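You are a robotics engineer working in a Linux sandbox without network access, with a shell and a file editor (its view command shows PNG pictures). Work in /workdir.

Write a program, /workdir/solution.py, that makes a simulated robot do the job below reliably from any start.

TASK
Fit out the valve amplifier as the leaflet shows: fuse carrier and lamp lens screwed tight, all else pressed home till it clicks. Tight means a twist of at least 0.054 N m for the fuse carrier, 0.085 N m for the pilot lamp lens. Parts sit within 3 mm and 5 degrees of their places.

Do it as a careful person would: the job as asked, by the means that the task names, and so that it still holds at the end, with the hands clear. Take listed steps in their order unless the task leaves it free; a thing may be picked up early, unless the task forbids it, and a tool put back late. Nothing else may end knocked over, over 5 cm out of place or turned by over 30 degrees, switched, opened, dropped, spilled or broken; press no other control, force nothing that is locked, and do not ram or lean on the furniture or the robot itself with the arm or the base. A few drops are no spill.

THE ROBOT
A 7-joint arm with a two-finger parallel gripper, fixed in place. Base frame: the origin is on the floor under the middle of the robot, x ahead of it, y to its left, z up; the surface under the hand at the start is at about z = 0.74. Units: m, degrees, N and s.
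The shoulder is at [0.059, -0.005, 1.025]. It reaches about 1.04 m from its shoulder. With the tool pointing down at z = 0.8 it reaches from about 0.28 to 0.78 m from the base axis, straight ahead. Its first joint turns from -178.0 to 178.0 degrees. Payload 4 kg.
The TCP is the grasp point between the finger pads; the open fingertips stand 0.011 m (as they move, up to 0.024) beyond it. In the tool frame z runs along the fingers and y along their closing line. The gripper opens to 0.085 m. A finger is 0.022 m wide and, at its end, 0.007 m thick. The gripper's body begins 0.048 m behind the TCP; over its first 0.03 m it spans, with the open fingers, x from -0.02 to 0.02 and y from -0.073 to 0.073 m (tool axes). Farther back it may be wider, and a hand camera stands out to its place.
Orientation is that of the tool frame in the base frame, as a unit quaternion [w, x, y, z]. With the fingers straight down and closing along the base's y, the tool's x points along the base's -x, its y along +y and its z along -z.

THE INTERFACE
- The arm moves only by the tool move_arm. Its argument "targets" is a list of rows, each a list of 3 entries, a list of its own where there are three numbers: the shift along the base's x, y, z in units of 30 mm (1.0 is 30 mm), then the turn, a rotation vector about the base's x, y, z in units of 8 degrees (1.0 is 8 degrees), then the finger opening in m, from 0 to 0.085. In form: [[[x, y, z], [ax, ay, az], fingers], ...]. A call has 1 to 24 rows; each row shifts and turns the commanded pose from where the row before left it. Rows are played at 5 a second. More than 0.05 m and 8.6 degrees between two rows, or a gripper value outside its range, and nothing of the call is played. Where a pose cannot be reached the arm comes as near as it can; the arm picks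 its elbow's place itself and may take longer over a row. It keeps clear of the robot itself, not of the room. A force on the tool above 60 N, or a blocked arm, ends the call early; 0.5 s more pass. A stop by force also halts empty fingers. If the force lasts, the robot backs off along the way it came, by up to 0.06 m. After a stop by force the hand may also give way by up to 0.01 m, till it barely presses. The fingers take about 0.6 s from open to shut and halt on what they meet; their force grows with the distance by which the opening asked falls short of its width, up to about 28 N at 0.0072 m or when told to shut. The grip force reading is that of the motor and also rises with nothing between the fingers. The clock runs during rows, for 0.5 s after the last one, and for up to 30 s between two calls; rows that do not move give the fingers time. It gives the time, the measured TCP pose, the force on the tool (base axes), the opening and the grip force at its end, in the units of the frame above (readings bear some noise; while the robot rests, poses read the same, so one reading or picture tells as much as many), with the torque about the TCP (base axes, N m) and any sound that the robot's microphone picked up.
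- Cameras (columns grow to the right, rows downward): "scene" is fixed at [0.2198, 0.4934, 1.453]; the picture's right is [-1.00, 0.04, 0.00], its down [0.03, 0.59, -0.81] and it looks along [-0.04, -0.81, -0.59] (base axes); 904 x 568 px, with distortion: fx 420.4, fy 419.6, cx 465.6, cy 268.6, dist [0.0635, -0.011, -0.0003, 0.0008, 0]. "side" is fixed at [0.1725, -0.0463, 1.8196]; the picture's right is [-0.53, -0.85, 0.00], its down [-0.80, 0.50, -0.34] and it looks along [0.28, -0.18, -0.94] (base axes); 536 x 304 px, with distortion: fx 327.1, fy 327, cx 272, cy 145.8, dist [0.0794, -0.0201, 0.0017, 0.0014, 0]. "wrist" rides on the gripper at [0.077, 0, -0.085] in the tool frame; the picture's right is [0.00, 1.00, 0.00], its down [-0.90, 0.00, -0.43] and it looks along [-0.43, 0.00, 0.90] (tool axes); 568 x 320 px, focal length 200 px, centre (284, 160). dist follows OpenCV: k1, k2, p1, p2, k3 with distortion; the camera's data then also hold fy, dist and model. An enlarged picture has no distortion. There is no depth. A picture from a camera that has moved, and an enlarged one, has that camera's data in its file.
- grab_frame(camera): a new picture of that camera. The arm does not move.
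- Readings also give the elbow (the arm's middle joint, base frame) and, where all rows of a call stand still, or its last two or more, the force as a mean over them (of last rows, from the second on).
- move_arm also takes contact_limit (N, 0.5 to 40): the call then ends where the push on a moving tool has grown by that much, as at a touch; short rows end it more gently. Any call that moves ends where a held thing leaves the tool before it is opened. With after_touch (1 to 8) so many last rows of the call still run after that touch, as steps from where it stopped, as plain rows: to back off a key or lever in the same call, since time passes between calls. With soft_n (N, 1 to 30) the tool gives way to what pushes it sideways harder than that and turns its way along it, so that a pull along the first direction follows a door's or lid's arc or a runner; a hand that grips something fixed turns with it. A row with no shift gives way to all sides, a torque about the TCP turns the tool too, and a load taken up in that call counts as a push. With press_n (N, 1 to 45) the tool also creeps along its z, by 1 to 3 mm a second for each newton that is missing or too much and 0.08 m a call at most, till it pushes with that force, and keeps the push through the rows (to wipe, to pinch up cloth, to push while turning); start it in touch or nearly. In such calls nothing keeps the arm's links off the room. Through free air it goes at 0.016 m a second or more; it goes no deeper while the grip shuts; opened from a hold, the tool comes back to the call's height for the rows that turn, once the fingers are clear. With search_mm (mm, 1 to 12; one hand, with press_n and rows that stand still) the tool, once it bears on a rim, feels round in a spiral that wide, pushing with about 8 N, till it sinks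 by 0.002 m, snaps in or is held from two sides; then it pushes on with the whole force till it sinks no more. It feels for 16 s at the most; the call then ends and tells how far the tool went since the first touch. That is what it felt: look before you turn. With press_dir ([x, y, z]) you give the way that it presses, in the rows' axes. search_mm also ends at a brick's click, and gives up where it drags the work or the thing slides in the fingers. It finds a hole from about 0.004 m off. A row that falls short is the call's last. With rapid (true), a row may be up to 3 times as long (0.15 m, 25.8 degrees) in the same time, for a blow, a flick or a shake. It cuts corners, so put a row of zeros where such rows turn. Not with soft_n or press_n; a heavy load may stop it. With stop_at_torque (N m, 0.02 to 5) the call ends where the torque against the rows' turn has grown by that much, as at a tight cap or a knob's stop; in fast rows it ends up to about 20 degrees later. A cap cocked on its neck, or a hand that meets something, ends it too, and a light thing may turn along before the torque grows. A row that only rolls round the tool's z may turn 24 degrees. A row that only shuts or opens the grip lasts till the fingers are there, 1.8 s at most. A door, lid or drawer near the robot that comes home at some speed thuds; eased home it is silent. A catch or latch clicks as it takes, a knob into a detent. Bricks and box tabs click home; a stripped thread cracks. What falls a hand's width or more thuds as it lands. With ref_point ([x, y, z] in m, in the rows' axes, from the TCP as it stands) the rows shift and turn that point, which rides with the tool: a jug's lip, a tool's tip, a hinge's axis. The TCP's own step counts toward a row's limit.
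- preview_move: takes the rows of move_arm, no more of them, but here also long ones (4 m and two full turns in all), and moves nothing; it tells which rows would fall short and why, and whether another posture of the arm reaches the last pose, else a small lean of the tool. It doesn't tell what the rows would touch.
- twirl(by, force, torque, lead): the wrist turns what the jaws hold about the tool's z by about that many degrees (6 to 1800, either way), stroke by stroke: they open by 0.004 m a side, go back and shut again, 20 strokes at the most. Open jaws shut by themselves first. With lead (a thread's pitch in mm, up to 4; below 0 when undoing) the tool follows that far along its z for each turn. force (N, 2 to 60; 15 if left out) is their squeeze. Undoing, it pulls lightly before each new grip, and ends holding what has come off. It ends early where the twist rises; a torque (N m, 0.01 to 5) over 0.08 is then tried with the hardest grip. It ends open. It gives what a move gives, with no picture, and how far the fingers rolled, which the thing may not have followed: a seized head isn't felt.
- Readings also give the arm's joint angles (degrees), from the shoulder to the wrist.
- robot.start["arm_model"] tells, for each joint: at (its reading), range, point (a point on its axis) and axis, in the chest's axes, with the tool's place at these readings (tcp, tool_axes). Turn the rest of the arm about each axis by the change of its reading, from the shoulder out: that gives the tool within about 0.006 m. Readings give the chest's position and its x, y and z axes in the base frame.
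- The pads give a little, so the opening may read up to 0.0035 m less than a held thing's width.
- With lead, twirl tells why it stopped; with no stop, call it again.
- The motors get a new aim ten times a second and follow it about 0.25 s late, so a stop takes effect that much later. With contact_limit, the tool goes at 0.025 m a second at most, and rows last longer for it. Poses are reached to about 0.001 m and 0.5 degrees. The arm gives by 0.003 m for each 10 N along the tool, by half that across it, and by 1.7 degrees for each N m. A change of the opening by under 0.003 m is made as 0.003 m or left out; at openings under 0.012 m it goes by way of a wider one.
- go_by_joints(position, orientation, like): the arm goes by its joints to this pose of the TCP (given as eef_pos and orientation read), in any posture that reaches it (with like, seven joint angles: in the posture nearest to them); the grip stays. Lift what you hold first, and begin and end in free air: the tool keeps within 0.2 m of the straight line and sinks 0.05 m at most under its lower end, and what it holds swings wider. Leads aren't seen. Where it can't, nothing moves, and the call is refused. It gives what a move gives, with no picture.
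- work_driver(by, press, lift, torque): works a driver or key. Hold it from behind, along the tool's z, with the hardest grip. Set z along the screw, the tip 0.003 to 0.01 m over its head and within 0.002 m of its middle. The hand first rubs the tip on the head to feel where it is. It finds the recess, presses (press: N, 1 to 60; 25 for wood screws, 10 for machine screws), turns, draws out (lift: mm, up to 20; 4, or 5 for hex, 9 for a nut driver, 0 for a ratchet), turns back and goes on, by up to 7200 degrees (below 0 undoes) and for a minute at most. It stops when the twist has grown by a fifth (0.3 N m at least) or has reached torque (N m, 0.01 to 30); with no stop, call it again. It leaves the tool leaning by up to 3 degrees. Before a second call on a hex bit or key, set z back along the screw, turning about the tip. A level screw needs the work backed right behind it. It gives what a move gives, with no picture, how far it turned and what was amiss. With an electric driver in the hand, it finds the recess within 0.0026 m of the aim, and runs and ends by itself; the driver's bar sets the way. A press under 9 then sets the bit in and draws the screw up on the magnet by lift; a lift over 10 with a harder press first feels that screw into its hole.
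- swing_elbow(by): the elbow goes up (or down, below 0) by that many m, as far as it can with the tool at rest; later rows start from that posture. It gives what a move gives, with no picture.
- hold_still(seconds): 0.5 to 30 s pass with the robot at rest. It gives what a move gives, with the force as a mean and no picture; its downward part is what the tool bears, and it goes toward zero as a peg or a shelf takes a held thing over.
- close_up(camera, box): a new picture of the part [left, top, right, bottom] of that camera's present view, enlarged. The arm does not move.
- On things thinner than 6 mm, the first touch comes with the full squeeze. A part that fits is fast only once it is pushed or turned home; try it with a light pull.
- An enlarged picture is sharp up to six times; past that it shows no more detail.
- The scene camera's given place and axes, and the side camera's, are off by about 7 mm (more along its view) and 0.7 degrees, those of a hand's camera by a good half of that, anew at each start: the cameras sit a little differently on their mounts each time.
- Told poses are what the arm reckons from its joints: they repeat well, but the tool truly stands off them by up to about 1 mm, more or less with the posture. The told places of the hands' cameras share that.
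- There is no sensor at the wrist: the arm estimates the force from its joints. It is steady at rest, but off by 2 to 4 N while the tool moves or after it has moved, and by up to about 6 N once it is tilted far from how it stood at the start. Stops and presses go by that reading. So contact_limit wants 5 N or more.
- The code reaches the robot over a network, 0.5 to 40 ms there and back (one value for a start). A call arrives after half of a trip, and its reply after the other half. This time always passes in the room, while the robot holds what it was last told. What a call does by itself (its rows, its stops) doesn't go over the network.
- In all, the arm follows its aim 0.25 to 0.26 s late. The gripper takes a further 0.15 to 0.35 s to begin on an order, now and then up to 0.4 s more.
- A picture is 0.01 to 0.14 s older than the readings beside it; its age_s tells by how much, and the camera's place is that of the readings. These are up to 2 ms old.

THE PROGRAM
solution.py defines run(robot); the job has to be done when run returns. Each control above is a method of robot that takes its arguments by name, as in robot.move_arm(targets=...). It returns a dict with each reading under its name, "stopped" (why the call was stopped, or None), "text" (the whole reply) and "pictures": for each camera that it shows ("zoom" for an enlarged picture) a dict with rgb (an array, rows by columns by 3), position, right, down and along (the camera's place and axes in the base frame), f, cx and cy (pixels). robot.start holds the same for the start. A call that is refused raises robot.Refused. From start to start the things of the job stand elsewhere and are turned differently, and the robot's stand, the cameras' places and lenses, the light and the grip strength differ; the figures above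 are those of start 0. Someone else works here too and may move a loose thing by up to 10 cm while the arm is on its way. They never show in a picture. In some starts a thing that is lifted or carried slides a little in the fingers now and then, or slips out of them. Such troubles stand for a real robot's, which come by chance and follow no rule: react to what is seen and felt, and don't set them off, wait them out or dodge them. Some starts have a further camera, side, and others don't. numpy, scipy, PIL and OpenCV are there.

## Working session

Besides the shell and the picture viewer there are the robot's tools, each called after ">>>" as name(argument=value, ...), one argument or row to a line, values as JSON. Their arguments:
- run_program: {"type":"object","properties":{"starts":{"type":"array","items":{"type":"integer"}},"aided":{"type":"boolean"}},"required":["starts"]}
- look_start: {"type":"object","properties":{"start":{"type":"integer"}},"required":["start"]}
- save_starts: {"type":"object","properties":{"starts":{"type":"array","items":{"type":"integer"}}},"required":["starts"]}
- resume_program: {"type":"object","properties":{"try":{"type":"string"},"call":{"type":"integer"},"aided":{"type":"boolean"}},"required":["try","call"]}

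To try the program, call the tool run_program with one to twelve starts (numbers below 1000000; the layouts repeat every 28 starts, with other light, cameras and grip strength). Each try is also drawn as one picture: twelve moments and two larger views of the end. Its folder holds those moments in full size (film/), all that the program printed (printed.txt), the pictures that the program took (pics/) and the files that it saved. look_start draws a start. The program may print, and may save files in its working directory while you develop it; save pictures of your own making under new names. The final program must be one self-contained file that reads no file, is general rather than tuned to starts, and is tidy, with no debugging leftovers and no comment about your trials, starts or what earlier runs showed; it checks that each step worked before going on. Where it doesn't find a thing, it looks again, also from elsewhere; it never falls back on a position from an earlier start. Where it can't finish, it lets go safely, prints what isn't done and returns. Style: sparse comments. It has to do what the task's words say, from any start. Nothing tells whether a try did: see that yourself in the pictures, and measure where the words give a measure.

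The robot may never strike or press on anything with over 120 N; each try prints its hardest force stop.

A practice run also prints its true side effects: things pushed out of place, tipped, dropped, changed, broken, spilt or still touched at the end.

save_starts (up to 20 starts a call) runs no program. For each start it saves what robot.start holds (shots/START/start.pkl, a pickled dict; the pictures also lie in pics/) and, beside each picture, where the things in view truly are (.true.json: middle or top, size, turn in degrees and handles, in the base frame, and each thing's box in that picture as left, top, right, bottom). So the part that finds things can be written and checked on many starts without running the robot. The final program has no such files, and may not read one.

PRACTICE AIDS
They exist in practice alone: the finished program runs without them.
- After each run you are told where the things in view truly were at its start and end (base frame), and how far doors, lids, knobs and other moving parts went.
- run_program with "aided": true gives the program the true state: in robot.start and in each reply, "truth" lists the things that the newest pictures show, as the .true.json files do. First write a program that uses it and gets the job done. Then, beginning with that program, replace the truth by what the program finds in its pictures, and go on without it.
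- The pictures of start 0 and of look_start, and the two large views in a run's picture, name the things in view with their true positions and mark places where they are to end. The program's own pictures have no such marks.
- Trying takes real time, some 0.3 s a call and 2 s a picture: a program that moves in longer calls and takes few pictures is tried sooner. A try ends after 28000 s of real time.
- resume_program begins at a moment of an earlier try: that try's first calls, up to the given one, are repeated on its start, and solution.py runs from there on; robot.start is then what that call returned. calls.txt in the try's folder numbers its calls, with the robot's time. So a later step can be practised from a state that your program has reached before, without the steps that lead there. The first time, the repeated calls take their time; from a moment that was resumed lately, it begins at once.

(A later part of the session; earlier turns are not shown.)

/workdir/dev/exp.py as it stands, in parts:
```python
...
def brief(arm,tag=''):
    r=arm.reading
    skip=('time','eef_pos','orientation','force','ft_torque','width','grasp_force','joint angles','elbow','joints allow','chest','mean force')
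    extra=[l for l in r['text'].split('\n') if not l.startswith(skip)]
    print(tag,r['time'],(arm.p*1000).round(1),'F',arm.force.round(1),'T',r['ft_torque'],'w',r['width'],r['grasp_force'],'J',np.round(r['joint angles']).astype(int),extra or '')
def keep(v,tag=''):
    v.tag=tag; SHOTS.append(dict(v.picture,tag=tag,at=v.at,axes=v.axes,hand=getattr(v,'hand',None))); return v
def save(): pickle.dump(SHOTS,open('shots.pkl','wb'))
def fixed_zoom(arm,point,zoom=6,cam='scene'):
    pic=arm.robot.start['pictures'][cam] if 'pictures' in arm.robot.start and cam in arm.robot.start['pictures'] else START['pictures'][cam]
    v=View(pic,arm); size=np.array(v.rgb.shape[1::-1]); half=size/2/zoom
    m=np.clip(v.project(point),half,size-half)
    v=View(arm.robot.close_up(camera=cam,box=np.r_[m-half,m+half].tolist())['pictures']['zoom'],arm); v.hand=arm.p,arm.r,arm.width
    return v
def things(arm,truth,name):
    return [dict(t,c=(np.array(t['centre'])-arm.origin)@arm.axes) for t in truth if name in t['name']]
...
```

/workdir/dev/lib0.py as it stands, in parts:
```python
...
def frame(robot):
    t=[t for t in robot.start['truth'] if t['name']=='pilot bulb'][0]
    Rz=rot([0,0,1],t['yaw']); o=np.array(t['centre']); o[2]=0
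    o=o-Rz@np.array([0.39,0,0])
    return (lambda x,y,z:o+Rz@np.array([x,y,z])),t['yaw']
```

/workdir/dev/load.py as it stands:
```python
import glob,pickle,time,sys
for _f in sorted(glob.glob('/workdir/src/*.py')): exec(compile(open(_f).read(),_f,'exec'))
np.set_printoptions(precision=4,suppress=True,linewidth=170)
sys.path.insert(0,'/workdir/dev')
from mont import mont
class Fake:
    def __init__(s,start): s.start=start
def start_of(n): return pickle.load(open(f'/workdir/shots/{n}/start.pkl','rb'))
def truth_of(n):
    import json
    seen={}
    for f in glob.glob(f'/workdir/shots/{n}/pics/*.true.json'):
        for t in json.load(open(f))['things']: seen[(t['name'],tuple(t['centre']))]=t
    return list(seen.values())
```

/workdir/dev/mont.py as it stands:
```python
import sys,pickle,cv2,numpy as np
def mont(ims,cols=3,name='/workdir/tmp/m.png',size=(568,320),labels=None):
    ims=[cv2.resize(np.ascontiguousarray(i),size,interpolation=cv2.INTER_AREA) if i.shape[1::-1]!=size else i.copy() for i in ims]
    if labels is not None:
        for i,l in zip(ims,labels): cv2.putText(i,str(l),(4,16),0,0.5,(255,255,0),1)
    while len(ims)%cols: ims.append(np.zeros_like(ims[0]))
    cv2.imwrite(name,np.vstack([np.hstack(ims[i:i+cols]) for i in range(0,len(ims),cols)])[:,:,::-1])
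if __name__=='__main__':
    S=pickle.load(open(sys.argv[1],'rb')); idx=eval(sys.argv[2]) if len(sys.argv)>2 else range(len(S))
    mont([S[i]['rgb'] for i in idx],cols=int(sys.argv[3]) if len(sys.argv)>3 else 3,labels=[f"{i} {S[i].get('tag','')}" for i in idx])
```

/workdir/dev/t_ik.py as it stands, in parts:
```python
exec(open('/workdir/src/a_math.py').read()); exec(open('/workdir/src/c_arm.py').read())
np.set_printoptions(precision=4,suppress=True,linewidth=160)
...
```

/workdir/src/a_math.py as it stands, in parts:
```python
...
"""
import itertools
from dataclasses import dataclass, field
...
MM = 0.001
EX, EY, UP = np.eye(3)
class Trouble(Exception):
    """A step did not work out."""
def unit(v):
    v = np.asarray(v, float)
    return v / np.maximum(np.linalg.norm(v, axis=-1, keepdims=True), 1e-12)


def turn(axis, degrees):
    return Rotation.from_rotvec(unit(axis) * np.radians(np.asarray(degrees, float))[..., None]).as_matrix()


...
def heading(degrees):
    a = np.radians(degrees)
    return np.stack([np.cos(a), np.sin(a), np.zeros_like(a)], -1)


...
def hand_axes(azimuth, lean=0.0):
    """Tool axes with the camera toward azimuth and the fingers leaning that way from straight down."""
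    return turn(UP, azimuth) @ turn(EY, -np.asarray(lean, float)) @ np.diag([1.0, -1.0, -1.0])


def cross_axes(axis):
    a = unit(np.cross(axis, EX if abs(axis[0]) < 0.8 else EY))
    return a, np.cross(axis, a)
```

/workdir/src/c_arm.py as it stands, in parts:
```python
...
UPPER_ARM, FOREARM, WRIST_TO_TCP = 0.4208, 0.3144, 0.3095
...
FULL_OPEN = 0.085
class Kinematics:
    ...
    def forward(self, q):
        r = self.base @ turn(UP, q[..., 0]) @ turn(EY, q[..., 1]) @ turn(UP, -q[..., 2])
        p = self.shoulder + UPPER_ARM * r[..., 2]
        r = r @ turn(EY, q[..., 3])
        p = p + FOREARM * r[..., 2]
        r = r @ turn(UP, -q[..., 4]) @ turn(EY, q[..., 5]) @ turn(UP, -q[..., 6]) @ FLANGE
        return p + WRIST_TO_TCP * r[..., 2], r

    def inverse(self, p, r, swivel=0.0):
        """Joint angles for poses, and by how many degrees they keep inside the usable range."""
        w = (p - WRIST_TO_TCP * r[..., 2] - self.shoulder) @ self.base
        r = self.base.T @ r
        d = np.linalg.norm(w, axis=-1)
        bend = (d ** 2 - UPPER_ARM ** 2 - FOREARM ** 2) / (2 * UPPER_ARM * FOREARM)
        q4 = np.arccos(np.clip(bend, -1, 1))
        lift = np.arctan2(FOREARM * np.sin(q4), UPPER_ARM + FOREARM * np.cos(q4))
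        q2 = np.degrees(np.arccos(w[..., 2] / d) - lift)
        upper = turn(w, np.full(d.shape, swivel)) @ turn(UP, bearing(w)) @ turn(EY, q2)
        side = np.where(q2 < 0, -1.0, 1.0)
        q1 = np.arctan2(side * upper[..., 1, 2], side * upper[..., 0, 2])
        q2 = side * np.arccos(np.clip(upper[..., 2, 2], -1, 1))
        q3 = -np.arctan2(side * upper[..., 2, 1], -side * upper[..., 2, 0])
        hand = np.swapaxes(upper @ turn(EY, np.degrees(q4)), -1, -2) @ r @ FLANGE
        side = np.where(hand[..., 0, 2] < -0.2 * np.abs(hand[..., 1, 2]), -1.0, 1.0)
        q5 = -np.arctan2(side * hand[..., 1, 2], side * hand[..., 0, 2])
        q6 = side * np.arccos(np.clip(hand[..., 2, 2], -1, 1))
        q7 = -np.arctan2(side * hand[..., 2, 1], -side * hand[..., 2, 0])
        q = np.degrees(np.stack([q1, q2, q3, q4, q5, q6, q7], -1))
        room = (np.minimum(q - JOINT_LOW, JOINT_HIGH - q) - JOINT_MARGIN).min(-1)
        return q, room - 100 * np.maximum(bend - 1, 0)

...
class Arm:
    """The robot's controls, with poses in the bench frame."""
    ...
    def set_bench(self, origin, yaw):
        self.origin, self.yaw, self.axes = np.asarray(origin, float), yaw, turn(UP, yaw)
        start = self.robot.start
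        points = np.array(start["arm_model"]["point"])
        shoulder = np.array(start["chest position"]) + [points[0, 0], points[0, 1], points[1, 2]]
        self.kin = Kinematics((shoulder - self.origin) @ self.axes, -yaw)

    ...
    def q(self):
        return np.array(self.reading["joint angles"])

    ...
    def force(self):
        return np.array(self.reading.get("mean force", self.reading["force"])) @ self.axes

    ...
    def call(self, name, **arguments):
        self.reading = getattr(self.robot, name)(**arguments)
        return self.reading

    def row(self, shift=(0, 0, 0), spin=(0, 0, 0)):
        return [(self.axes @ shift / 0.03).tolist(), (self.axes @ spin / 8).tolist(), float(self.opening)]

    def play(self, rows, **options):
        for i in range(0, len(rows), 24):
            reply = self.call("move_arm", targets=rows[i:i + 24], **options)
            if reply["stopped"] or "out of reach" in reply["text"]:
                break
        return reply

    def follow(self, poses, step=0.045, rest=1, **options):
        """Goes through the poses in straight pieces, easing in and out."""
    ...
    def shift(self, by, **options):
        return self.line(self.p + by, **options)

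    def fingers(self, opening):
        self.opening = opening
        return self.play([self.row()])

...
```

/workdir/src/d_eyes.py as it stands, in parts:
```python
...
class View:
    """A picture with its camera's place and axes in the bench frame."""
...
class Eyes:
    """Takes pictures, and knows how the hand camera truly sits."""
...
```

View /workdir/start0/pics/000_scene.png

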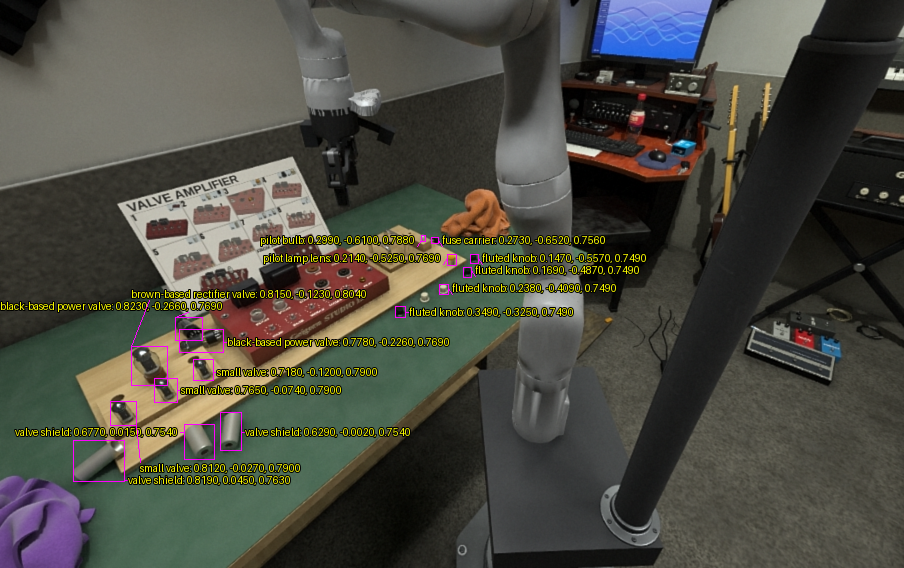

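```bash
cd /workdir; python3 dev/mont.py runs/009_start0/shots.pkl "[0,8,16,24,32,33,35,36,39,44,45,46]" ; cat runs/009_start0/printed.txt | head -60; cat dev/meas.py
```

```text
dials [3, 3, 4, 4, 3, 3, 3, 3, 5, 5, 3, 3, 4, 3] 0.00012535818265146294
cal 49.8 [-236.5 -142.9  938.8] F [ 0.4  0.6 -0.3] T [0.36, -0.13, -0.04] w 0.0852 0.0 J [-4 48  0 54  9 83 57] 
[ 0.5811 -0.3476  0.0005] -134.9350103171363 [ 2.5953  0.6735 -7.2491] [-0.101   0.1774  0.2171]
valve shield [-324.5 -188.2  753.5]
small valve [-390.1  -63.   789.5]
valve shield [-278.5 -210.2  753.5]
small valve [-323.6  -63.1  789.5]
fluted knob [ 147.9 -180.3  748.5]
valve shield [-446.  -108.9  762.5]
black-based power valve [-228.7  113.6  768.5]
black-based power valve [-225.2   53.5  768.5]
small valve [-257.9  -63.9  789.5]
brown-based rectifier valve [-324.2    6.9  803.5]
fuse carrier [433.1  -3.1 755.5]
pilot bulb [385.  -14.4 787.5]
fluted knob [ 389.7 -193.3  748.5]
pilot lamp lens [ 384.8 -134.6  768.5]
fluted knob [ 454.8 -159.4  748.5]
fluted knob [ 285.8 -199.5  748.5]
 58.5 [  56.  -125.9  865.2] F [ 0.4  0.6 -0.3] T [0.19, 0.08, -0.17] w 0.0852 0.0 J [-30  33   1 141 -15 -44   1] 
 63.4 [ 73.5 -62.1 825.4] F [ 0.9 -3.5  5.1] T [0.53, -0.04, 0.26] w 0.0861 1.6 J [-49  36  -7 112 -19   6  49] ['stops so far: 1, the hardest at 60 N']
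 68.5 [ 16.  -56.7 818.9] F [ 4.8 -0.7  4.4] T [0.47, 0.13, 0.07] w 0.084 0.1 J [-35  42  -2  92   2  34   4] ['stops so far: 2, the hardest at 62 N']
 71.4 [ 55.9 -79.6 890.2] F [-0.2  0.1 -1.1] T [0.19, 0.06, -0.31] w 0.0852 0.0 J [-36  29   1 104   5  28 -12] ['stops so far: 2, the hardest at 62 N']
 77.3 [ 316.1 -130.   854.8] F [ 0.2  1.1 -0. ] T [0.36, 0.16, -0.12] w 0.0852 0.1 J [-86  40  -1 134  43 -50  -4] ['stops so far: 2, the hardest at 62 N']
 86.1 [185.8 -19.5 843.5] F [-1.6 -0.4 -0.8] T [0.04, 0.31, -0.15] w 0.0837 0.0 J [ -23   61    3   76   60   73 -135] ['stops so far: 2, the hardest at 62 N']
 93.6 [284.7 -53.2 916. ] F [-0.4 -0.2 -0.5] T [0.15, 0.14, -0.2] w 0.0837 0.1 J [-58  32   1  92   8  37 -22] ['stops so far: 2, the hardest at 62 N']
 103.2 [-334.3 -181.6  893.5] F [2.  0.5 0.9] T [0.54, -0.1, 0.16] w 0.0837 0.2 J [  25   45    2   97   81   50 -132] ['stops so far: 2, the hardest at 62 N']
 110.9 [-184.3 -109.3  879. ] F [ 2.4 -0.3 -1.3] T [0.25, -0.26, -0.07] w 0.0837 0.1 J [-34  43  -1 120  59 -49 -17] ['stops so far: 2, the hardest at 62 N']
 116.7 [-287.2 -102.8  932.2] F [ 1.2 -0.1 -0.3] T [0.21, -0.21, -0.15] w 0.0837 0.3 J [ -4  35  -1  88  12  28 -21] ['stops so far: 2, the hardest at 62 N']
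[-0.3402 -0.8498  1.4525] [[ 0.6749 -0.4369  0.5946]
 [-0.7379 -0.3996  0.5439]
 [ 0.     -0.8059 -0.5921]]
(array([-11.4368, -24.0371,   0.    , 105.8971, -36.7004, 101.8462, -87.6432]), np.float64(9.153791155066514))
 125.2 [ -90.1 -621.7 1203.4] F [ 1.6 -0.1 -1.7] T [0.4, -0.33, -0.2] w 0.0837 0.0 J [-12 -24   0 106 -37 102 -87] ['stops so far: 2, the hardest at 62 N']
(array([ -11.4368,  -24.0371,    0.    ,  105.8971,  -36.7004,  101.8462, -177.6432]), np.float64(-14.643155713604529))
 139.0 [ -90.  -621.7 1203.7] F [ 2.1 -0.5 -0.4] T [0.25, -0.24, -0.06] w 0.0 22.9 J [ -16  -24   -2  106  -37  104 -175] ['stops so far: 2, the hardest at 62 N']
exec(open('/workdir/dev/exp.py').read())
from scipy.optimize import minimize
arm=Arm(Fake(start_of(0))); o,yaw,mount=pickle.load(open('/workdir/runs/009_start0/cal.pkl','rb')); arm.set_bench(o,yaw)
V=[View(s,arm,mount) for s in pickle.load(open('/workdir/runs/006_start0/shots.pkl','rb'))]+[v for v in loadviews('/workdir/runs/009_start0/shots.pkl')[:53]]
def prep(V):
  for v in V:
    g=cv2.GaussianBlur(np.sqrt(v.rgb.astype(np.float32)),(0,0),0.9)
    v.gx=cv2.Sobel(g,-1,1,0)/8; v.gy=cv2.Sobel(g,-1,0,1)/8
prep(V)
def score(P,T,minf=500,VV=None):
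    """P,T: (...,n,3) points and tangents"""
    tot=0;cnt=0
    for v in VV or V:
        if v.focal[0]<minf: continue
        uv=v.project(P); m=v.inside(uv,2)
        if m.mean()<0.2: continue
        t=unit(v.project(P+T*1e-4)-uv); sh=uv.shape[:-1]; u=uv.reshape(-1,sh[-1],2).astype(np.float32)
        gx=cv2.remap(v.gx,u[...,0],u[...,1],1).reshape(*sh,3); gy=cv2.remap(v.gy,u[...,0],u[...,1],1).reshape(*sh,3)
        n=np.linalg.norm(gx*t[...,1:]-gy*t[...,:1],axis=-1)-np.linalg.norm(gx*t[...,:1]+gy*t[...,1:],axis=-1)
        tot=tot+(np.sqrt(np.maximum(n,0))*m).sum(-1); cnt=cnt+m.sum(-1)
    return tot/np.maximum(cnt,1)
A=np.arange(0,360,7.5)
def circ(x,y,r,z):
    x,y,r,z=np.broadcast_arrays(x,y,r,z)
    P=np.stack([x,y,z],-1)[...,None,:]+r[...,None,None]*heading(A); return P*MM,np.broadcast_to(heading(A+90),P.shape)
def prof(x,y,rmax=21,z0=802,z1=826):
    r,z=np.meshgrid(np.arange(1,rmax,0.2),np.arange(z1,z0,-0.2)); s=score(*circ(x,y,r,z))
    pk=(s==ndimage.maximum_filter(s,(15,5)))&(s>0.55*s.max()); out=[]
    for k in np.argsort(-s[pk])[:6]:
        f=minimize(lambda q:-score(*circ(*q)),[x,y,r[pk][k],z[pk][k]],method='Nelder-Mead',options=dict(initial_simplex=np.array([x,y,r[pk][k],z[pk][k]])+np.vstack([np.zeros(4),np.eye(4)*0.4]),xatol=0.03,fatol=1e-3))
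        out.append((*f.x.round(2).tolist(),round(-float(f.fun),2)))
    return out,s
if __name__=='__main__':
  for k,(x,y,*e) in {'ecc':(-66,-12),'6v6':(46,-8),'6v6b':(112,-8),'5y3':(66,67),'fuse':(122,67),'pilot':(124,-72),'pot':(77,-72),'grom':(166,-45),'gromb':(166,45),'gromc':(-166,-45),'fhole':(385,46,10,770,790),'rhole':(-258,6,14,760,775),'rhole2':(-390,6,14,760,775)}.items():
    out,s=prof(x,y,*e); print(k,out)
```

View /workdir/tmp/m.png

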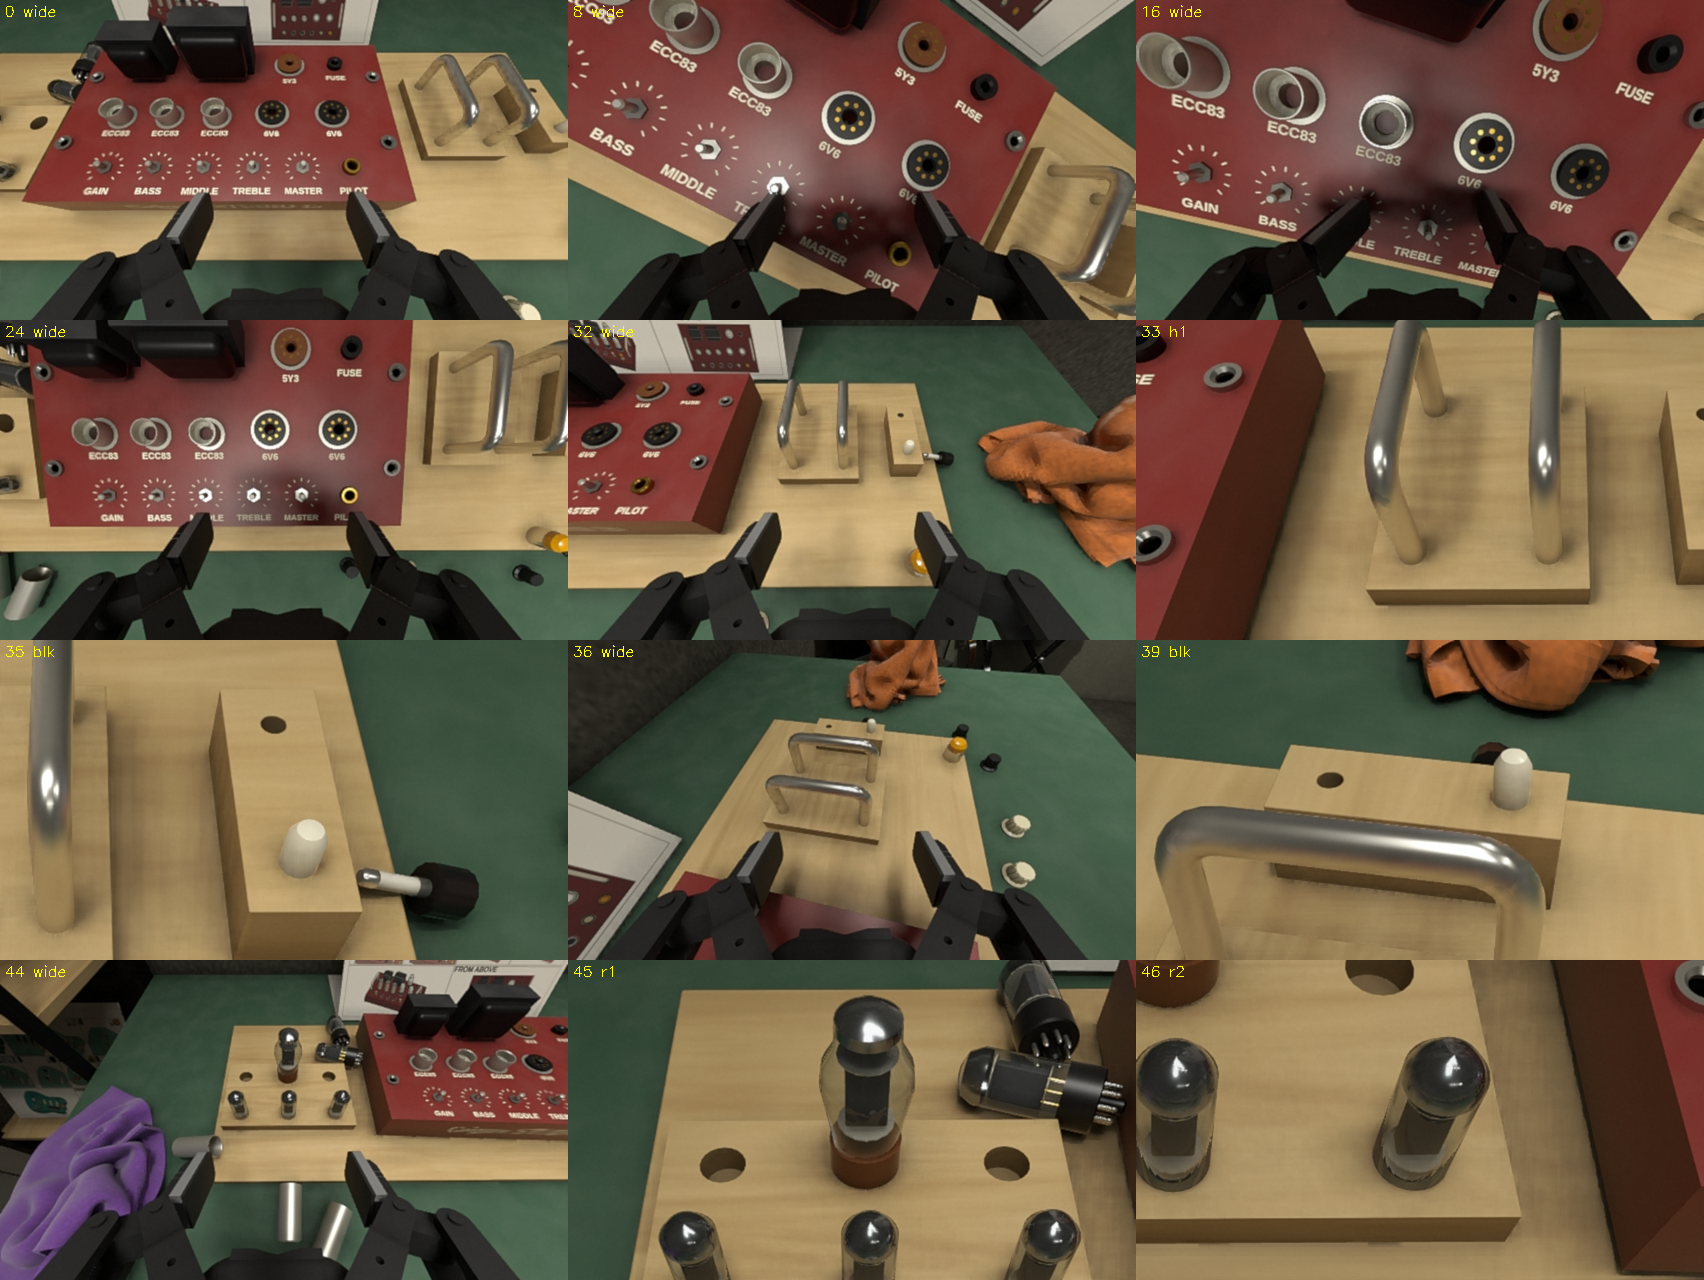

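```bash
cd /workdir; cat > dev/t3.py <<'E'
exec(open('/workdir/dev/exp.py').read())
def bench_of(n):
    t=[t for t in truth_of(n) if t['name']=='pilot bulb'][0]; o=np.array(t['centre'])-turn(UP,t['yaw'])@[0.385,-0.015,0]; o[2]=0
    return o,t['yaw']
for n in range(14):
    arm=Arm(Fake(start_of(n))); arm.set_bench(*bench_of(n)); print(n,'shoulder',(arm.kin.shoulder*1000).round())
    T=things(arm,truth_of(n),'')
    for k in ('fuse','lens','knob','small','shield','power','rect'):
        print('   ',k,'; '.join(f"{(t['c']*1000).round().astype(int).tolist()}"+(f" t{t['tilt']}" if t['tilt']>1 else '') for t in T if k in t['name']))
E
python3 dev/t3.py; python3 -c "
import json;print(json.dumps(json.load(open('/workdir/shots/0/pics/000_scene.true.json')))[:1500])"
```

```text
0 shoulder [ 123. -615. 1025.]
    fuse [433, -4, 756] t111
    lens [385, -135, 769]
    knob [148, -181, 749]; [390, -194, 749]; [455, -160, 749]; [286, -200, 749]
    small [-390, -64, 790]; [-324, -64, 790]; [-258, -65, 790]
    shield [-324, -190, 754] t90; [-278, -212, 754] t90; [-446, -110, 763] t110
    power [-229, 112, 769] t92; [-225, 52, 769] t92
    rect [-324, 6, 804]
1 shoulder [ 123. -615. 1025.]
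    fuse [385, 46, 778]
    lens [223, -113, 769]
    knob [382, -214, 749]; [292, -192, 749]; [257, -192, 750] t98; [170, -186, 749]
    small [-390, -64, 790]; [-324, -64, 790]; [-258, -65, 790]
    shield [-407, -200, 754] t90; [-389, -132, 784]; [-235, -280, 754] t90
    power [-453, 73, 755] t92; [-213, -80, 770] t92
    rect [-190, -205, 758] t86
2 shoulder [  58. -666. 1025.]
    fuse [456, -61, 749] t90
    lens [343, -197, 755]
    knob [192, -188, 749]; [457, -161, 749]; [269, -185, 749]; [210, -130, 763]
    small [-390, -66, 790]; [-324, -66, 790]; [-258, -65, 790]
    shield [-258, -133, 784]; [-257, -230, 754] t90; [-408, -221, 754] t90
    power [-390, 5, 797]; [-213, 15, 770] t92
    rect [-324, 4, 804]
3 shoulder [  22. -615. 1025.]
    fuse [446, 12, 749] t90
    lens [162, -153, 769]
    knob [210, -144, 763]; [287, -174, 749]; [354, -203, 749]; [215, -219, 749]
    small [-390, -64, 790]; [-324, -65, 790]; [-258, -64, 790]
    shield [-233, -219, 754] t90; [-372, -217, 754] t90; [-314, -212, 754] t90
    power [-459, 61, 762] t77; [-258, 5, 797]
    rect [-324, 6, 804]
4 shoulder [ 123. -615. 1025.]
    fuse [453, 105, 749] t90
    lens [450, -94, 755]
    knob [350, -182, 749]; [248, -185, 749]; [447, -163, 749]; [215, -119, 763]
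    small [-390, -64, 790]; [-324, -64, 790]; [-258, -65, 790]
    shield [-290, -235, 754] t90; [-352, -227, 754] t90; [-283, -197, 754] t90
    power [-488, 106, 755] t92; [-205, -70, 770] t92
    rect [-324, 6, 804]
5 shoulder [  73. -616. 1025.]
    fuse [456, 23, 749] t90
    lens [212, -194, 755]
    knob [264, -225, 749]; [448, -168, 749]; [321, -221, 749]; [377, -169, 749]
    small [-390, -66, 790]; [-324, -65, 790]; [-258, -65, 790]
    shield [-328, -223, 754] t90; [-407, -268, 754] t90; [-254, -214, 754] t90
    power [-390, 5, 797]; [-189, -175, 755] t92
    rect [-324, 4, 804]
6 shoulder [  72. -666. 1024.]
    fuse [237, 109, 763] t90
    lens [292, -177, 755]
    knob [240, -74, 763]; [315, -235, 749]; [183, -218, 749]; [272, -227, 749]
    small [-390, -64, 790]; [-324, -65, 790]; [-258, -65, 790]
    shield [-296, -197, 754] t90; [-349, -207, 754] t90; [-324, -132, 784]
    power [-176, -140, 769] t92; [-220, 53, 769] t92
    rect [-324, 6, 804]
7 shoulder [  58. -666. 1025.]
    fuse [385, 44, 778]
    lens [229, -212, 755]
    knob [438, -168, 749]; [152, -143, 763]; [363, -177, 749]; [312, -204, 749]
    small [-390, -66, 790]; [-324, -66, 790]; [-258, -65, 790]
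    shield [-258, -133, 784]; [-236, -195, 754] t90; [-357, -231, 754] t90
    power [-173, -147, 769] t92; [-227, 80, 769] t92
    rect [-324, 4, 804]
8 shoulder [ 123. -615. 1025.]
    fuse [455, 85, 749] t90
    lens [455, -95, 755]
    knob [239, -192, 749]; [323, -169, 755] t43; [232, -106, 763]; [423, -227, 749]
    small [-390, -64, 790]; [-324, -64, 790]; [-258, -65, 790]
    shield [-381, -195, 754] t90; [-283, -194, 754] t90; [-251, -209, 754] t90
    power [-390, 5, 797]; [-258, 6, 797]
    rect [-324, 6, 804]
9 shoulder [ 123. -615. 1025.]
    fuse [460, -7, 749] t90
    lens [205, -143, 769]
    knob [143, -224, 749]; [228, -83, 763]; [375, -226, 749]; [435, -194, 749]
    small [-390, -64, 790]; [-324, -64, 790]; [-258, -65, 790]
    shield [-244, -178, 754] t90; [-270, -242, 754] t90; [-430, -214, 754] t90
    power [-390, 5, 797]; [-258, 6, 797]
    rect [-324, 6, 804]
10 shoulder [  72. -616. 1025.]
    fuse [385, 44, 778]
    lens [451, -149, 755]
    knob [266, -214, 749]; [424, -225, 749]; [264, -171, 749]; [356, -185, 749]
    small [-390, -66, 790]; [-324, -65, 790]; [-258, -65, 790]
    shield [-258, -132, 784]; [-384, -230, 754] t90; [-243, -195, 754] t90
    power [-205, -19, 791] t30; [-226, 53, 769] t92
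    rect [-324, 4, 804]
11 shoulder [ 123. -615. 1025.]
    fuse [431, 56, 757] t113
    lens [427, -197, 755]
    knob [258, -178, 749]; [340, -232, 749]; [336, -192, 749]; [448, -91, 749]
    small [-390, -64, 790]; [-324, -64, 790]; [-258, -65, 790]
    shield [-250, -203, 754] t90; [-427, -245, 754] t90; [-232, -127, 768] t90
    power [-457, 85, 755] t92; [-258, 6, 797]
    rect [-324, 6, 804]
12 shoulder [  22. -615. 1025.]
    fuse [456, 26, 749] t90
    lens [380, -183, 752] t90
    knob [217, -77, 763]; [432, -217, 749]; [315, -207, 749]; [181, -235, 749]
    small [-390, -64, 790]; [-324, -65, 790]; [-258, -64, 790]
    shield [-258, -132, 784]; [-339, -236, 754] t90; [-216, -206, 754] t90
    power [-391, 6, 797]; [-223, 129, 770] t92
    rect [-512, 78, 758] t86
13 shoulder [  57. -666. 1025.]
    fuse [449, 11, 749] t90
    lens [234, -178, 755]
    knob [265, -228, 749]; [217, -221, 749]; [350, -205, 749]; [419, -221, 749]
    small [-390, -66, 790]; [-324, -66, 790]; [-258, -65, 790]
    shield [-336, -184, 754] t90; [-364, -231, 754] t90; [-438, -182, 754] t90
    power [-227, 55, 769] t92; [-229, 114, 769] t92
    rect [-198, -190, 762] t80
{"time_s": 0.0, "things": [{"name": "valve shield", "centre": [0.677, 0.015, 0.754], "size": [0.028, 0.028, 0.06], "yaw": 132.0, "tilt": 90, "foot_top_z": [0.74, 0.768], "box": [184, 424, 214, 459]}, {"name": "small valve", "centre": [0.812, -0.027, 0.79], "size": [0.021, 0.021, 0.055], "yaw": -135.0, "tilt": 0, "foot_top_z": [0.762, 0.817], "box": [110, 401, 136, 425]}, {"name": "valve shield", "centre": [0.629, -0.002, 0.754], "size": [0.028, 0.028, 0.06], "yaw": 106.0, "tilt": 90, "foot_top_z": [0.74, 0.768], "box": [220, 412, 241, 450]}, {"name": "small valve", "centre": [0.765, -0.074, 0.79], "size": [0.021, 0.021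, 0.055], "yaw": -135.0, "tilt": 0, "foot_top_z": [0.762, 0.817], "box": [154, 378, 177, 402]}, {"name": "fluted knob", "centre": [0.349, -0.325, 0.749], "size": [0.024, 0.023, 0.019], "yaw": 139.0, "tilt": 0, "foot_top_z": [0.74, 0.759], "box": [395, 306, 405, 317]}, {"name": "valve shield", "centre": [0.819, 0.045, 0.763], "size": [0.028, 0.028, 0.06], "yaw": 70.0, "tilt": 110, "foot_top_z": [0.737, 0.788], "box": [73, 440, 124, 481]}, {"name": "black-based power valve", "centre": [0.823, -0.266, 0.769], "size": [0.032, 0.032, 0.083], "yaw": -118.0, "tilt": 92, "foot_top_z": [0.75, 0.789], "box": [175, 317, 202, 340]}, {"name": "black-based power valve", "centre": [0.778, -0.226, 0.769], "size": [0.032, 0.032, 0.083], "yaw": -56.0, "tilt": 92, "foot_top_z": [0.746, 0.792], "box": [179, 329, 223, 352]}, {"name": "small valve", "centre": [0.718, -0.12, 0.79], "s
```

```bash
cd /workdir; cat > src/b_model.py <<'E'
# ---------------------------------------------------------------- the kit, in millimetres where whole

TABLE, BOARD, DECK = 0.740, 0.754, 0.804
DECK_HALF = (0.180, 0.105)
DIALS = np.array([[x, -0.072, DECK] for x in (-0.115, -0.067, -0.019, 0.029, 0.077)])

BLOCKS = {  # x, y and z ranges
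    "table": (-665, 720, -420, 385, 690, 740),
    "board": (-428, 428, -154, 154, 730, 754),
    "chassis": (-180, 180, -105, 105, 750, 804),
    "rack": (-418, -230, -83, 33, 750, 768),
    "handle block": (233, 327, -43, 83, 750, 767),
    "bulb block": (368, 402, -33, 63, 750, 783),
    "big core": (-55, 23, 50, 91, 800, 863),
    "big bells": (-48, 16, 32, 106, 800, 856),
    "small core": (-146, -75, 50, 91, 800, 851),
    "small bells": (-138, -82, 36, 104, 800, 846),
    "wall": (-1500, 1500, 385, 600, 0, 2000),
    "shelf": (-1200, -675, -600, 400, 0, 2000),
}


@dataclass(eq=False)
class Kind:
    """A turned part: its outline as (height, radius, finish up to the next point), from foot to top."""
    name: str
    outline: tuple

    def __post_init__(self):
        self.heights, self.radii = np.array([row[:2] for row in self.outline], float).T * MM
        self.length, self.radius = self.heights[-1], self.radii.max()

    def radius_at(self, height):
        return np.interp(height, self.heights, self.radii)

    def drums(self):
        """Cylinders that enclose it: (middle height, half length, radius)."""
        drums = []
        for a, b, r in zip(self.heights[:-1], self.heights[1:], np.maximum(self.radii[:-1], self.radii[1:])):
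            if drums and b > a and abs(r - drums[-1][2]) < 1.2 * MM:
                drums[-1] = drums[-1][0], b, max(r, drums[-1][2])
            elif b > a:
                drums.append((a, b, r))
        return [((a + b) / 2, (b - a) / 2, r) for a, b, r in drums]


BULB = Kind("pilot bulb", ((0, 4), (8, 4), (8, 6), (22, 6), (26, 4)))
FUSE = Kind("fuse carrier", ((0, 3.2), (27, 3.2), (27, 9.5), (44, 9.5)))
LENS = Kind("lamp lens", ((0, 11), (20, 11), (20, 12.5), (26, 12.5), (30, 6)))
KNOB = Kind("knob", ((0, 12), (4, 12), (4, 9), (19, 8.5)))
SMALL = Kind("small valve", ((0, 6), (6, 6), (6, 10.5), (47, 10.5), (55, 3)))
SHIELD = Kind("valve shield", ((0, 14), (60, 14)))
POWER = Kind("power valve", ((0, 4), (13, 4), (13, 16), (33, 16), (33, 14.5), (76, 14.5), (83, 8)))
RECTIFIER = Kind("rectifier", ((0, 4), (13, 4), (13, 16), (33, 16), (60, 19.5), (80, 13), (92, 13), (97, 6)))


@dataclass(eq=False)
class Part:
    kind: Kind
    foot: np.ndarray
    axis: np.ndarray

    def at(self, height):
        return self.foot + np.asarray(height)[..., None] * self.axis

    @property
    def middle(self):
        return self.at(self.kind.length / 2)

    def drums(self):
        return [(self.at(height), self.axis, half, radius) for height, half, radius in self.kind.drums()]

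    def skin(self, spacing=0.005):
        """Points on its surface."""
        a, b = cross_axes(self.axis)
        heights = np.unique(np.r_[self.kind.heights + 1e-6, self.kind.heights - 1e-6,
                                  np.arange(0, self.kind.length, spacing)].clip(0, self.kind.length))
        ring = heading(np.arange(0, 360, 30)) @ np.array([a, b, self.axis])
        return (self.at(heights)[:, None] + self.kind.radius_at(heights)[:, None, None] * ring).reshape(-1, 3)


E
cat > src/c_world.py <<'E'
# ---------------------------------------------------------------- what is in the way


def tip_reach(opening):
    """How far the fingertips stand beyond the TCP."""
    return np.sqrt(0.0575 ** 2 - (0.037 - (0.0854 - opening) / 2) ** 2) - 0.033


@functools.lru_cache(maxsize=None)
def hand_balls(opening):
    """The hand as balls (x, y, z, radius) in the tool frame."""
    h, t = opening / 2 / MM, tip_reach(opening) / MM
    knuckle = np.interp(h, [0, 10, 42.7], [58, 61, 64.4]), np.interp(h, [0, 10, 42.7], [-67.5, -71, -90])
    finger = [(x, h + 3.5, t - z, 3.5) for x in (-7.5, 0, 7.5) for z in (3.5, 9, 15, 21, 27, 34)]
    finger += [(x, h + y, t - 0.5, 0.5) for x in (-10.5, 0, 10.5) for y in (0.5, 6.5)]
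    finger += [(x, h + 9, t - z, 5) for x in (-3, 3) for z in (11, 19, 27, 35)]
    finger += [(x, h + y, t - 49.5, 8) for x in (-7.5, 7.5) for y in (9, 17, 25)]
    finger += [(x, y, z, 8) for x in (-7, 7) for y, z in np.linspace((h + 26, t - 50), knuckle, 4)[1:]]
    finger += [(x, y, z, 7) for x in (-12.5, 12.5) for y, z in np.linspace((h + 8, t - 47), (13, -78), 4)[:3]]
    finger += [(x, 10, -59, 10) for x in (-9, 9)] + [(0, 24, -84, 20), (0, 46, -88, 15)]
    finger += [(60, 24, -150, 26), (82, 14, -102, 24)]
    body = [(0, 0, -110, 39), (0, 0, -135, 40), (-42, 0, -100, 19), (-42, 0, -116, 19), (52, 0, -112, 20)]
    body += [(0, 0, -z, 49) for z in (165, 200, 240, 275, 310)]
    return np.array(finger + [(x, -y, z, r) for x, y, z, r in finger] + body) * MM


class World:
    """Boxes and cylinders, with the distance to them."""

    def __init__(self):
        self.boxes = {}
        for name, ranges in BLOCKS.items():
            low, high = np.reshape(ranges, (3, 2)).T * MM
            self.boxes[name] = (low + high) / 2, (high - low) / 2, np.eye(3)
        self.boxes["leaflet"] = np.array([0, 0.285, 0.852]), np.array([0.245, 0.170, 0.026]), turn(EX, 53.5)
        self.posts = [(x, -0.072, 0.004, 0.815) for x in DIALS[:, 0]]
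        self.posts += [(x, -0.012, 0.0125, 0.820) for x in (-0.118, -0.066, -0.014)]
        self.posts += [(0.046, -0.008, 0.016, 0.8083), (0.112, -0.008, 0.016, 0.8083), (0.066, 0.066, 0.016, 0.8083),
                       (0.124, -0.072, 0.0085, 0.809), (0.122, 0.066, 0.0095, 0.809)]
        self.parts = []
        self.heaps = []

    def distance(self, points, reach=0.08, without=(), bare=None):
        """Distance from points to all that lies within reach of them; bare is a socket to leave out."""
        flat = points.reshape(-1, 3).astype(np.float32)
        low, high = flat.min(0), flat.max(0)
        nearest = np.full(len(flat), reach, np.float32)
        for name, (middle, half, axes) in self.boxes.items():
            span = np.abs(axes) @ half + reach
            if name not in without and (middle - span < high).all() and (middle + span > low).all():
                d = np.abs((flat - middle.astype(np.float32)) @ axes.astype(np.float32)) - half.astype(np.float32)
                outside = np.maximum(d, 0)
                depth = np.minimum(np.maximum(np.maximum(d[:, 0], d[:, 1]), d[:, 2]), 0)
                nearest = np.minimum(nearest, np.sqrt(np.einsum("ij,ij->i", outside, outside)) + depth)
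        drums = [(np.array([x, y, DECK]), UP, top - DECK, radius) for x, y, radius, top in self.posts
                 if bare is None or np.hypot(x - bare[0], y - bare[1]) > 0.01]
        drums += [drum for part in self.parts if part not in without for drum in part.drums()] + self.heaps
        for middle, axis, half, radius in drums:
            span = np.hypot(half, radius) + reach
            if (middle - span < high).all() and (middle + span > low).all():
                local = flat - middle.astype(np.float32)
                square = np.einsum("ij,ij->i", local, local)
                near = np.flatnonzero(square < span ** 2)
                along = local[near] @ axis
                a, b = np.abs(along) - half, np.sqrt(np.maximum(square[near] - along ** 2, 0)) - radius
                d = np.hypot(np.maximum(a, 0), np.maximum(b, 0)) + np.minimum(np.maximum(a, b), 0)
                nearest[near] = np.minimum(nearest[near], d)
        return nearest.reshape(points.shape[:-1])

    def clearance(self, p, r, balls, **options):
        """The least gap between the balls, riding with the tool, and the world, for each pose."""
        points = p[..., None, :] + balls[:, :3] @ np.swapaxes(r, -1, -2)
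        return (self.distance(points, **options) - balls[:, 3]).min(-1)


E
sed -i 's/^import itertools/import functools\nimport itertools/' src/a_math.py
python3 - <<'E'
exec(open('/workdir/dev/exp.py').read())
w=World(); b=hand_balls(0.03); print(b.shape, tip_reach(0.085),tip_reach(0.0))
p=np.random.rand(2000,3)*[0.1,0.1,0.05]+[0,0,0.83]; r=hand_axes(np.random.rand(2000)*360,20)
t=time.time(); c=w.clearance(p,r,b); print(time.time()-t,c[:10])
E
```

```text
(122, 4) 0.011181557238286656 0.0242167807552994
0.1401071548461914 [ 0.031  -0.0085  0.0094 -0.0048 -0.013  -0.0033 -0.0087  0.0298 -0.0015  0.0135]
```

```bash
cd /workdir; python3 - <<'E'
s=open('src/c_arm.py').read()
s=s.replace('''    def inverse(self, p, r, swivel=0.0):''','''    def elbow(self, q):
        return self.shoulder + UPPER_ARM * (self.base @ turn(UP, q[..., 0]) @ turn(EY, q[..., 1]))[..., 2]

    def inverse(self, p, r, swivel=0.0):''')
open('src/c_arm.py','w').write(s)
E
cat > src/d_move.py <<'E'
# ---------------------------------------------------------------- getting about

BERTH = 0.022


class Mover:
    """Takes the hand and its load from pose to pose, clear of the world."""

    def __init__(self, arm, world):
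        self.arm, self.world = arm, world
        self.load = None

    def balls(self):
        hand = hand_balls(round(float(np.clip(self.arm.width, 0, FULL_OPEN)), 3))
        if self.load is None:
            return hand
        skin = self.load.skin(0.008)
        return np.vstack([hand, np.c_[skin, np.zeros(len(skin))]])

    def gaps(self, p, r, q):
        wrist = p - WRIST_TO_TCP * r[..., 2]
        forearm = np.linspace(wrist, self.arm.kin.elbow(q), 6, axis=-2)
        return np.minimum(self.world.clearance(p, r, self.balls()), self.world.distance(forearm).min(-1) - 0.05)

    def stations(self, p, r, q):
        """Poses over this one that a straight move reaches freely, with their joint angles."""
        kin = self.arm.kin
        inward = unit((kin.shoulder - p) * [1, 1, 0])
        found = [(0.0, p, q)]
        for lift in (0.03, 0.06, 0.10, 0.15, 0.21):
            for pull in (0, 0.35, 0.8, -0.5):
                line = np.linspace(p, p + lift * (UP + pull * inward), 9)
                rs = np.broadcast_to(r, (9, 3, 3))
                qs, room = kin.inverse(line, rs)
                if room[-1] < min(0, room[0]) or np.abs(np.diff(qs, axis=0)).max() > 45:
                    continue
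                gaps = self.gaps(line, rs, qs)
                if gaps.min() >= min(gaps[0], BERTH) - 1.5 * MM:
                    found.append((lift * np.hypot(1, pull), line[-1], q + qs[-1] - qs[0]))
                    break
        return found

    def sweep(self, corners):
        qs = np.vstack([np.linspace(a, b, int(np.abs(b - a).max() / 2.5) + 3) for a, b in itertools.pairwise(corners)])
        return (*self.arm.kin.forward(qs), qs)

    def route(self, p, r):
        arm, kin = self.arm, self.arm.kin
        rises, drops = self.stations(arm.p, arm.r, arm.q), self.stations(p, r, kin.inverse(p, r)[0])
        pairs = sorted(itertools.product(rises, drops), key=lambda pair: pair[0][0] + pair[1][0])
        for arch in (0, 0.08, 0.2):
            for (_, p0, q0), (_, p1, q1) in pairs:
                corners = [q0, q1]
                if arch:
                    turned = kin.forward((q0 + q1) / 2)[1]
                    middle, room = kin.inverse((p0 + p1) / 2 + arch * UP, turned)
                    if room < 0:
                        continue
                    corners.insert(1, middle)
                ps, rs, qs = self.sweep(corners)
                if self.gaps(ps[::3], rs[::3], qs[::3]).min() >= BERTH and self.gaps(ps, rs, qs).min() >= BERTH:
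                    ps += np.linspace(p0 - ps[0], p1 - ps[-1], len(ps))
                    return [(p0, arm.r), *zip(ps[1:-1], rs[1:-1]), (p1, r), (p, r)]
        return None

    def travel(self, p, r, rest=1):
        arm = self.arm
        path = self.route(p, r)
        if path is None:
            raise Trouble("no free way")
        return arm.follow(path, rest=rest)


E
cat >> dev/exp.py <<'E'
class DevRobot:
    """Fills in what a resumed start lacks."""
    def __init__(s,robot,n):
        s.robot=robot; st=start_of(n); s.start=dict(st); s.start.update({k:v for k,v in robot.start.items() if k!='pictures'}); s.first=st
    def __getattr__(s,k): return getattr(s.robot,k)
def setup(robot,n=0,cal=None):
    st=start_of(n); arm=Arm(Fake(st)); eyes=Eyes(arm); arm.robot=DevRobot(robot,n); arm.robot.start['chest position']=st['chest position']; arm.reading=robot.start
    o,yaw,eyes.mount=pickle.load(open(cal or f'/workdir/dev/cal{n}.pkl','rb')); arm.set_bench(o,yaw); arm.opening=min(arm.width,0.085)
    w=World(); return arm,eyes,w,Mover(arm,w)
E
cp runs/009_start0/cal.pkl dev/cal0.pkl
cat > solution.py <<'E'
exec(open('/workdir/dev/exp.py').read())
def run(robot):
    try: go(robot)
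    finally: save()
def go(robot):
    arm,eyes,W,M=setup(robot,0)
    def T(p,r,tag=''):
        t=time.time(); M.travel(np.array(p),r); brief(arm,tag); print('   want',arm.kin.inverse(np.array(p),r)[0].round(),'err',((arm.p-p)*1000).round(1),round(time.time()-t,1))
    def show(tag):
        v=View(arm.robot.first['pictures']['scene'],arm)
        p=v.at+v.axes[:,2]*0.40; z=v.axes[:,1]; x=v.axes[:,2]; r=np.array([x,np.cross(z,x),z]).T
        T(p,r,'show'); arm.call('hold_still',seconds=0.5); keep(fixed_zoom(arm,p+0.025*z,4),tag)
    # bulb
    r=hand_axes(70,0); arm.opening=0.035
    T([0.385,-0.015,0.86],r,'above bulb'); arm.call('hold_still',seconds=0.5)
    keep(eyes.wrist(np.array([0.385,-0.015,0.79]),0.06),'bulb')
    arm.line(np.array([0.385,-0.015,0.785+tip_reach(0.012)]),step=0.02); brief(arm,'down')
    arm.fingers(0.0); brief(arm,'shut'); keep(eyes.wrist(arm.p,0.08),'held')
    arm.shift(0.04*UP,step=0.015); brief(arm,'up'); keep(eyes.wrist(arm.p-0.02*UP,0.08),'held')
    show('bulb')
    r=hand_axes(90,0)
    T([0.124,-0.072,0.87],r,'above pilot'); arm.call('hold_still',seconds=0.5); keep(eyes.wrist(np.array([0.124,-0.072,0.82]),0.08),'pilot')
    arm.line(np.array([0.124,-0.072,0.848]),step=0.01); brief(arm,'near'); keep(eyes.wrist(np.array([0.124,-0.072,0.82]),0.06),'pilot')
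    for i in range(16):
        arm.play([arm.row(-0.001*UP),arm.row(),arm.row()]); brief(arm,'step')
        if arm.force[2]>28 or 'click' in arm.reading['text']: break
    keep(eyes.wrist(np.array([0.124,-0.072,0.82]),0.06),'pilot')
    arm.fingers(0.03); brief(arm,'open'); arm.shift(0.04*UP,step=0.015); keep(eyes.wrist(np.array([0.124,-0.072,0.82]),0.06),'pilot')
    print(arm.robot.grab_frame(camera='wrist').keys())
    for t in things(arm,arm.robot.grab_frame(camera='wrist')['truth'],'bulb'): print(t)
E
```

```text
(no output)
```

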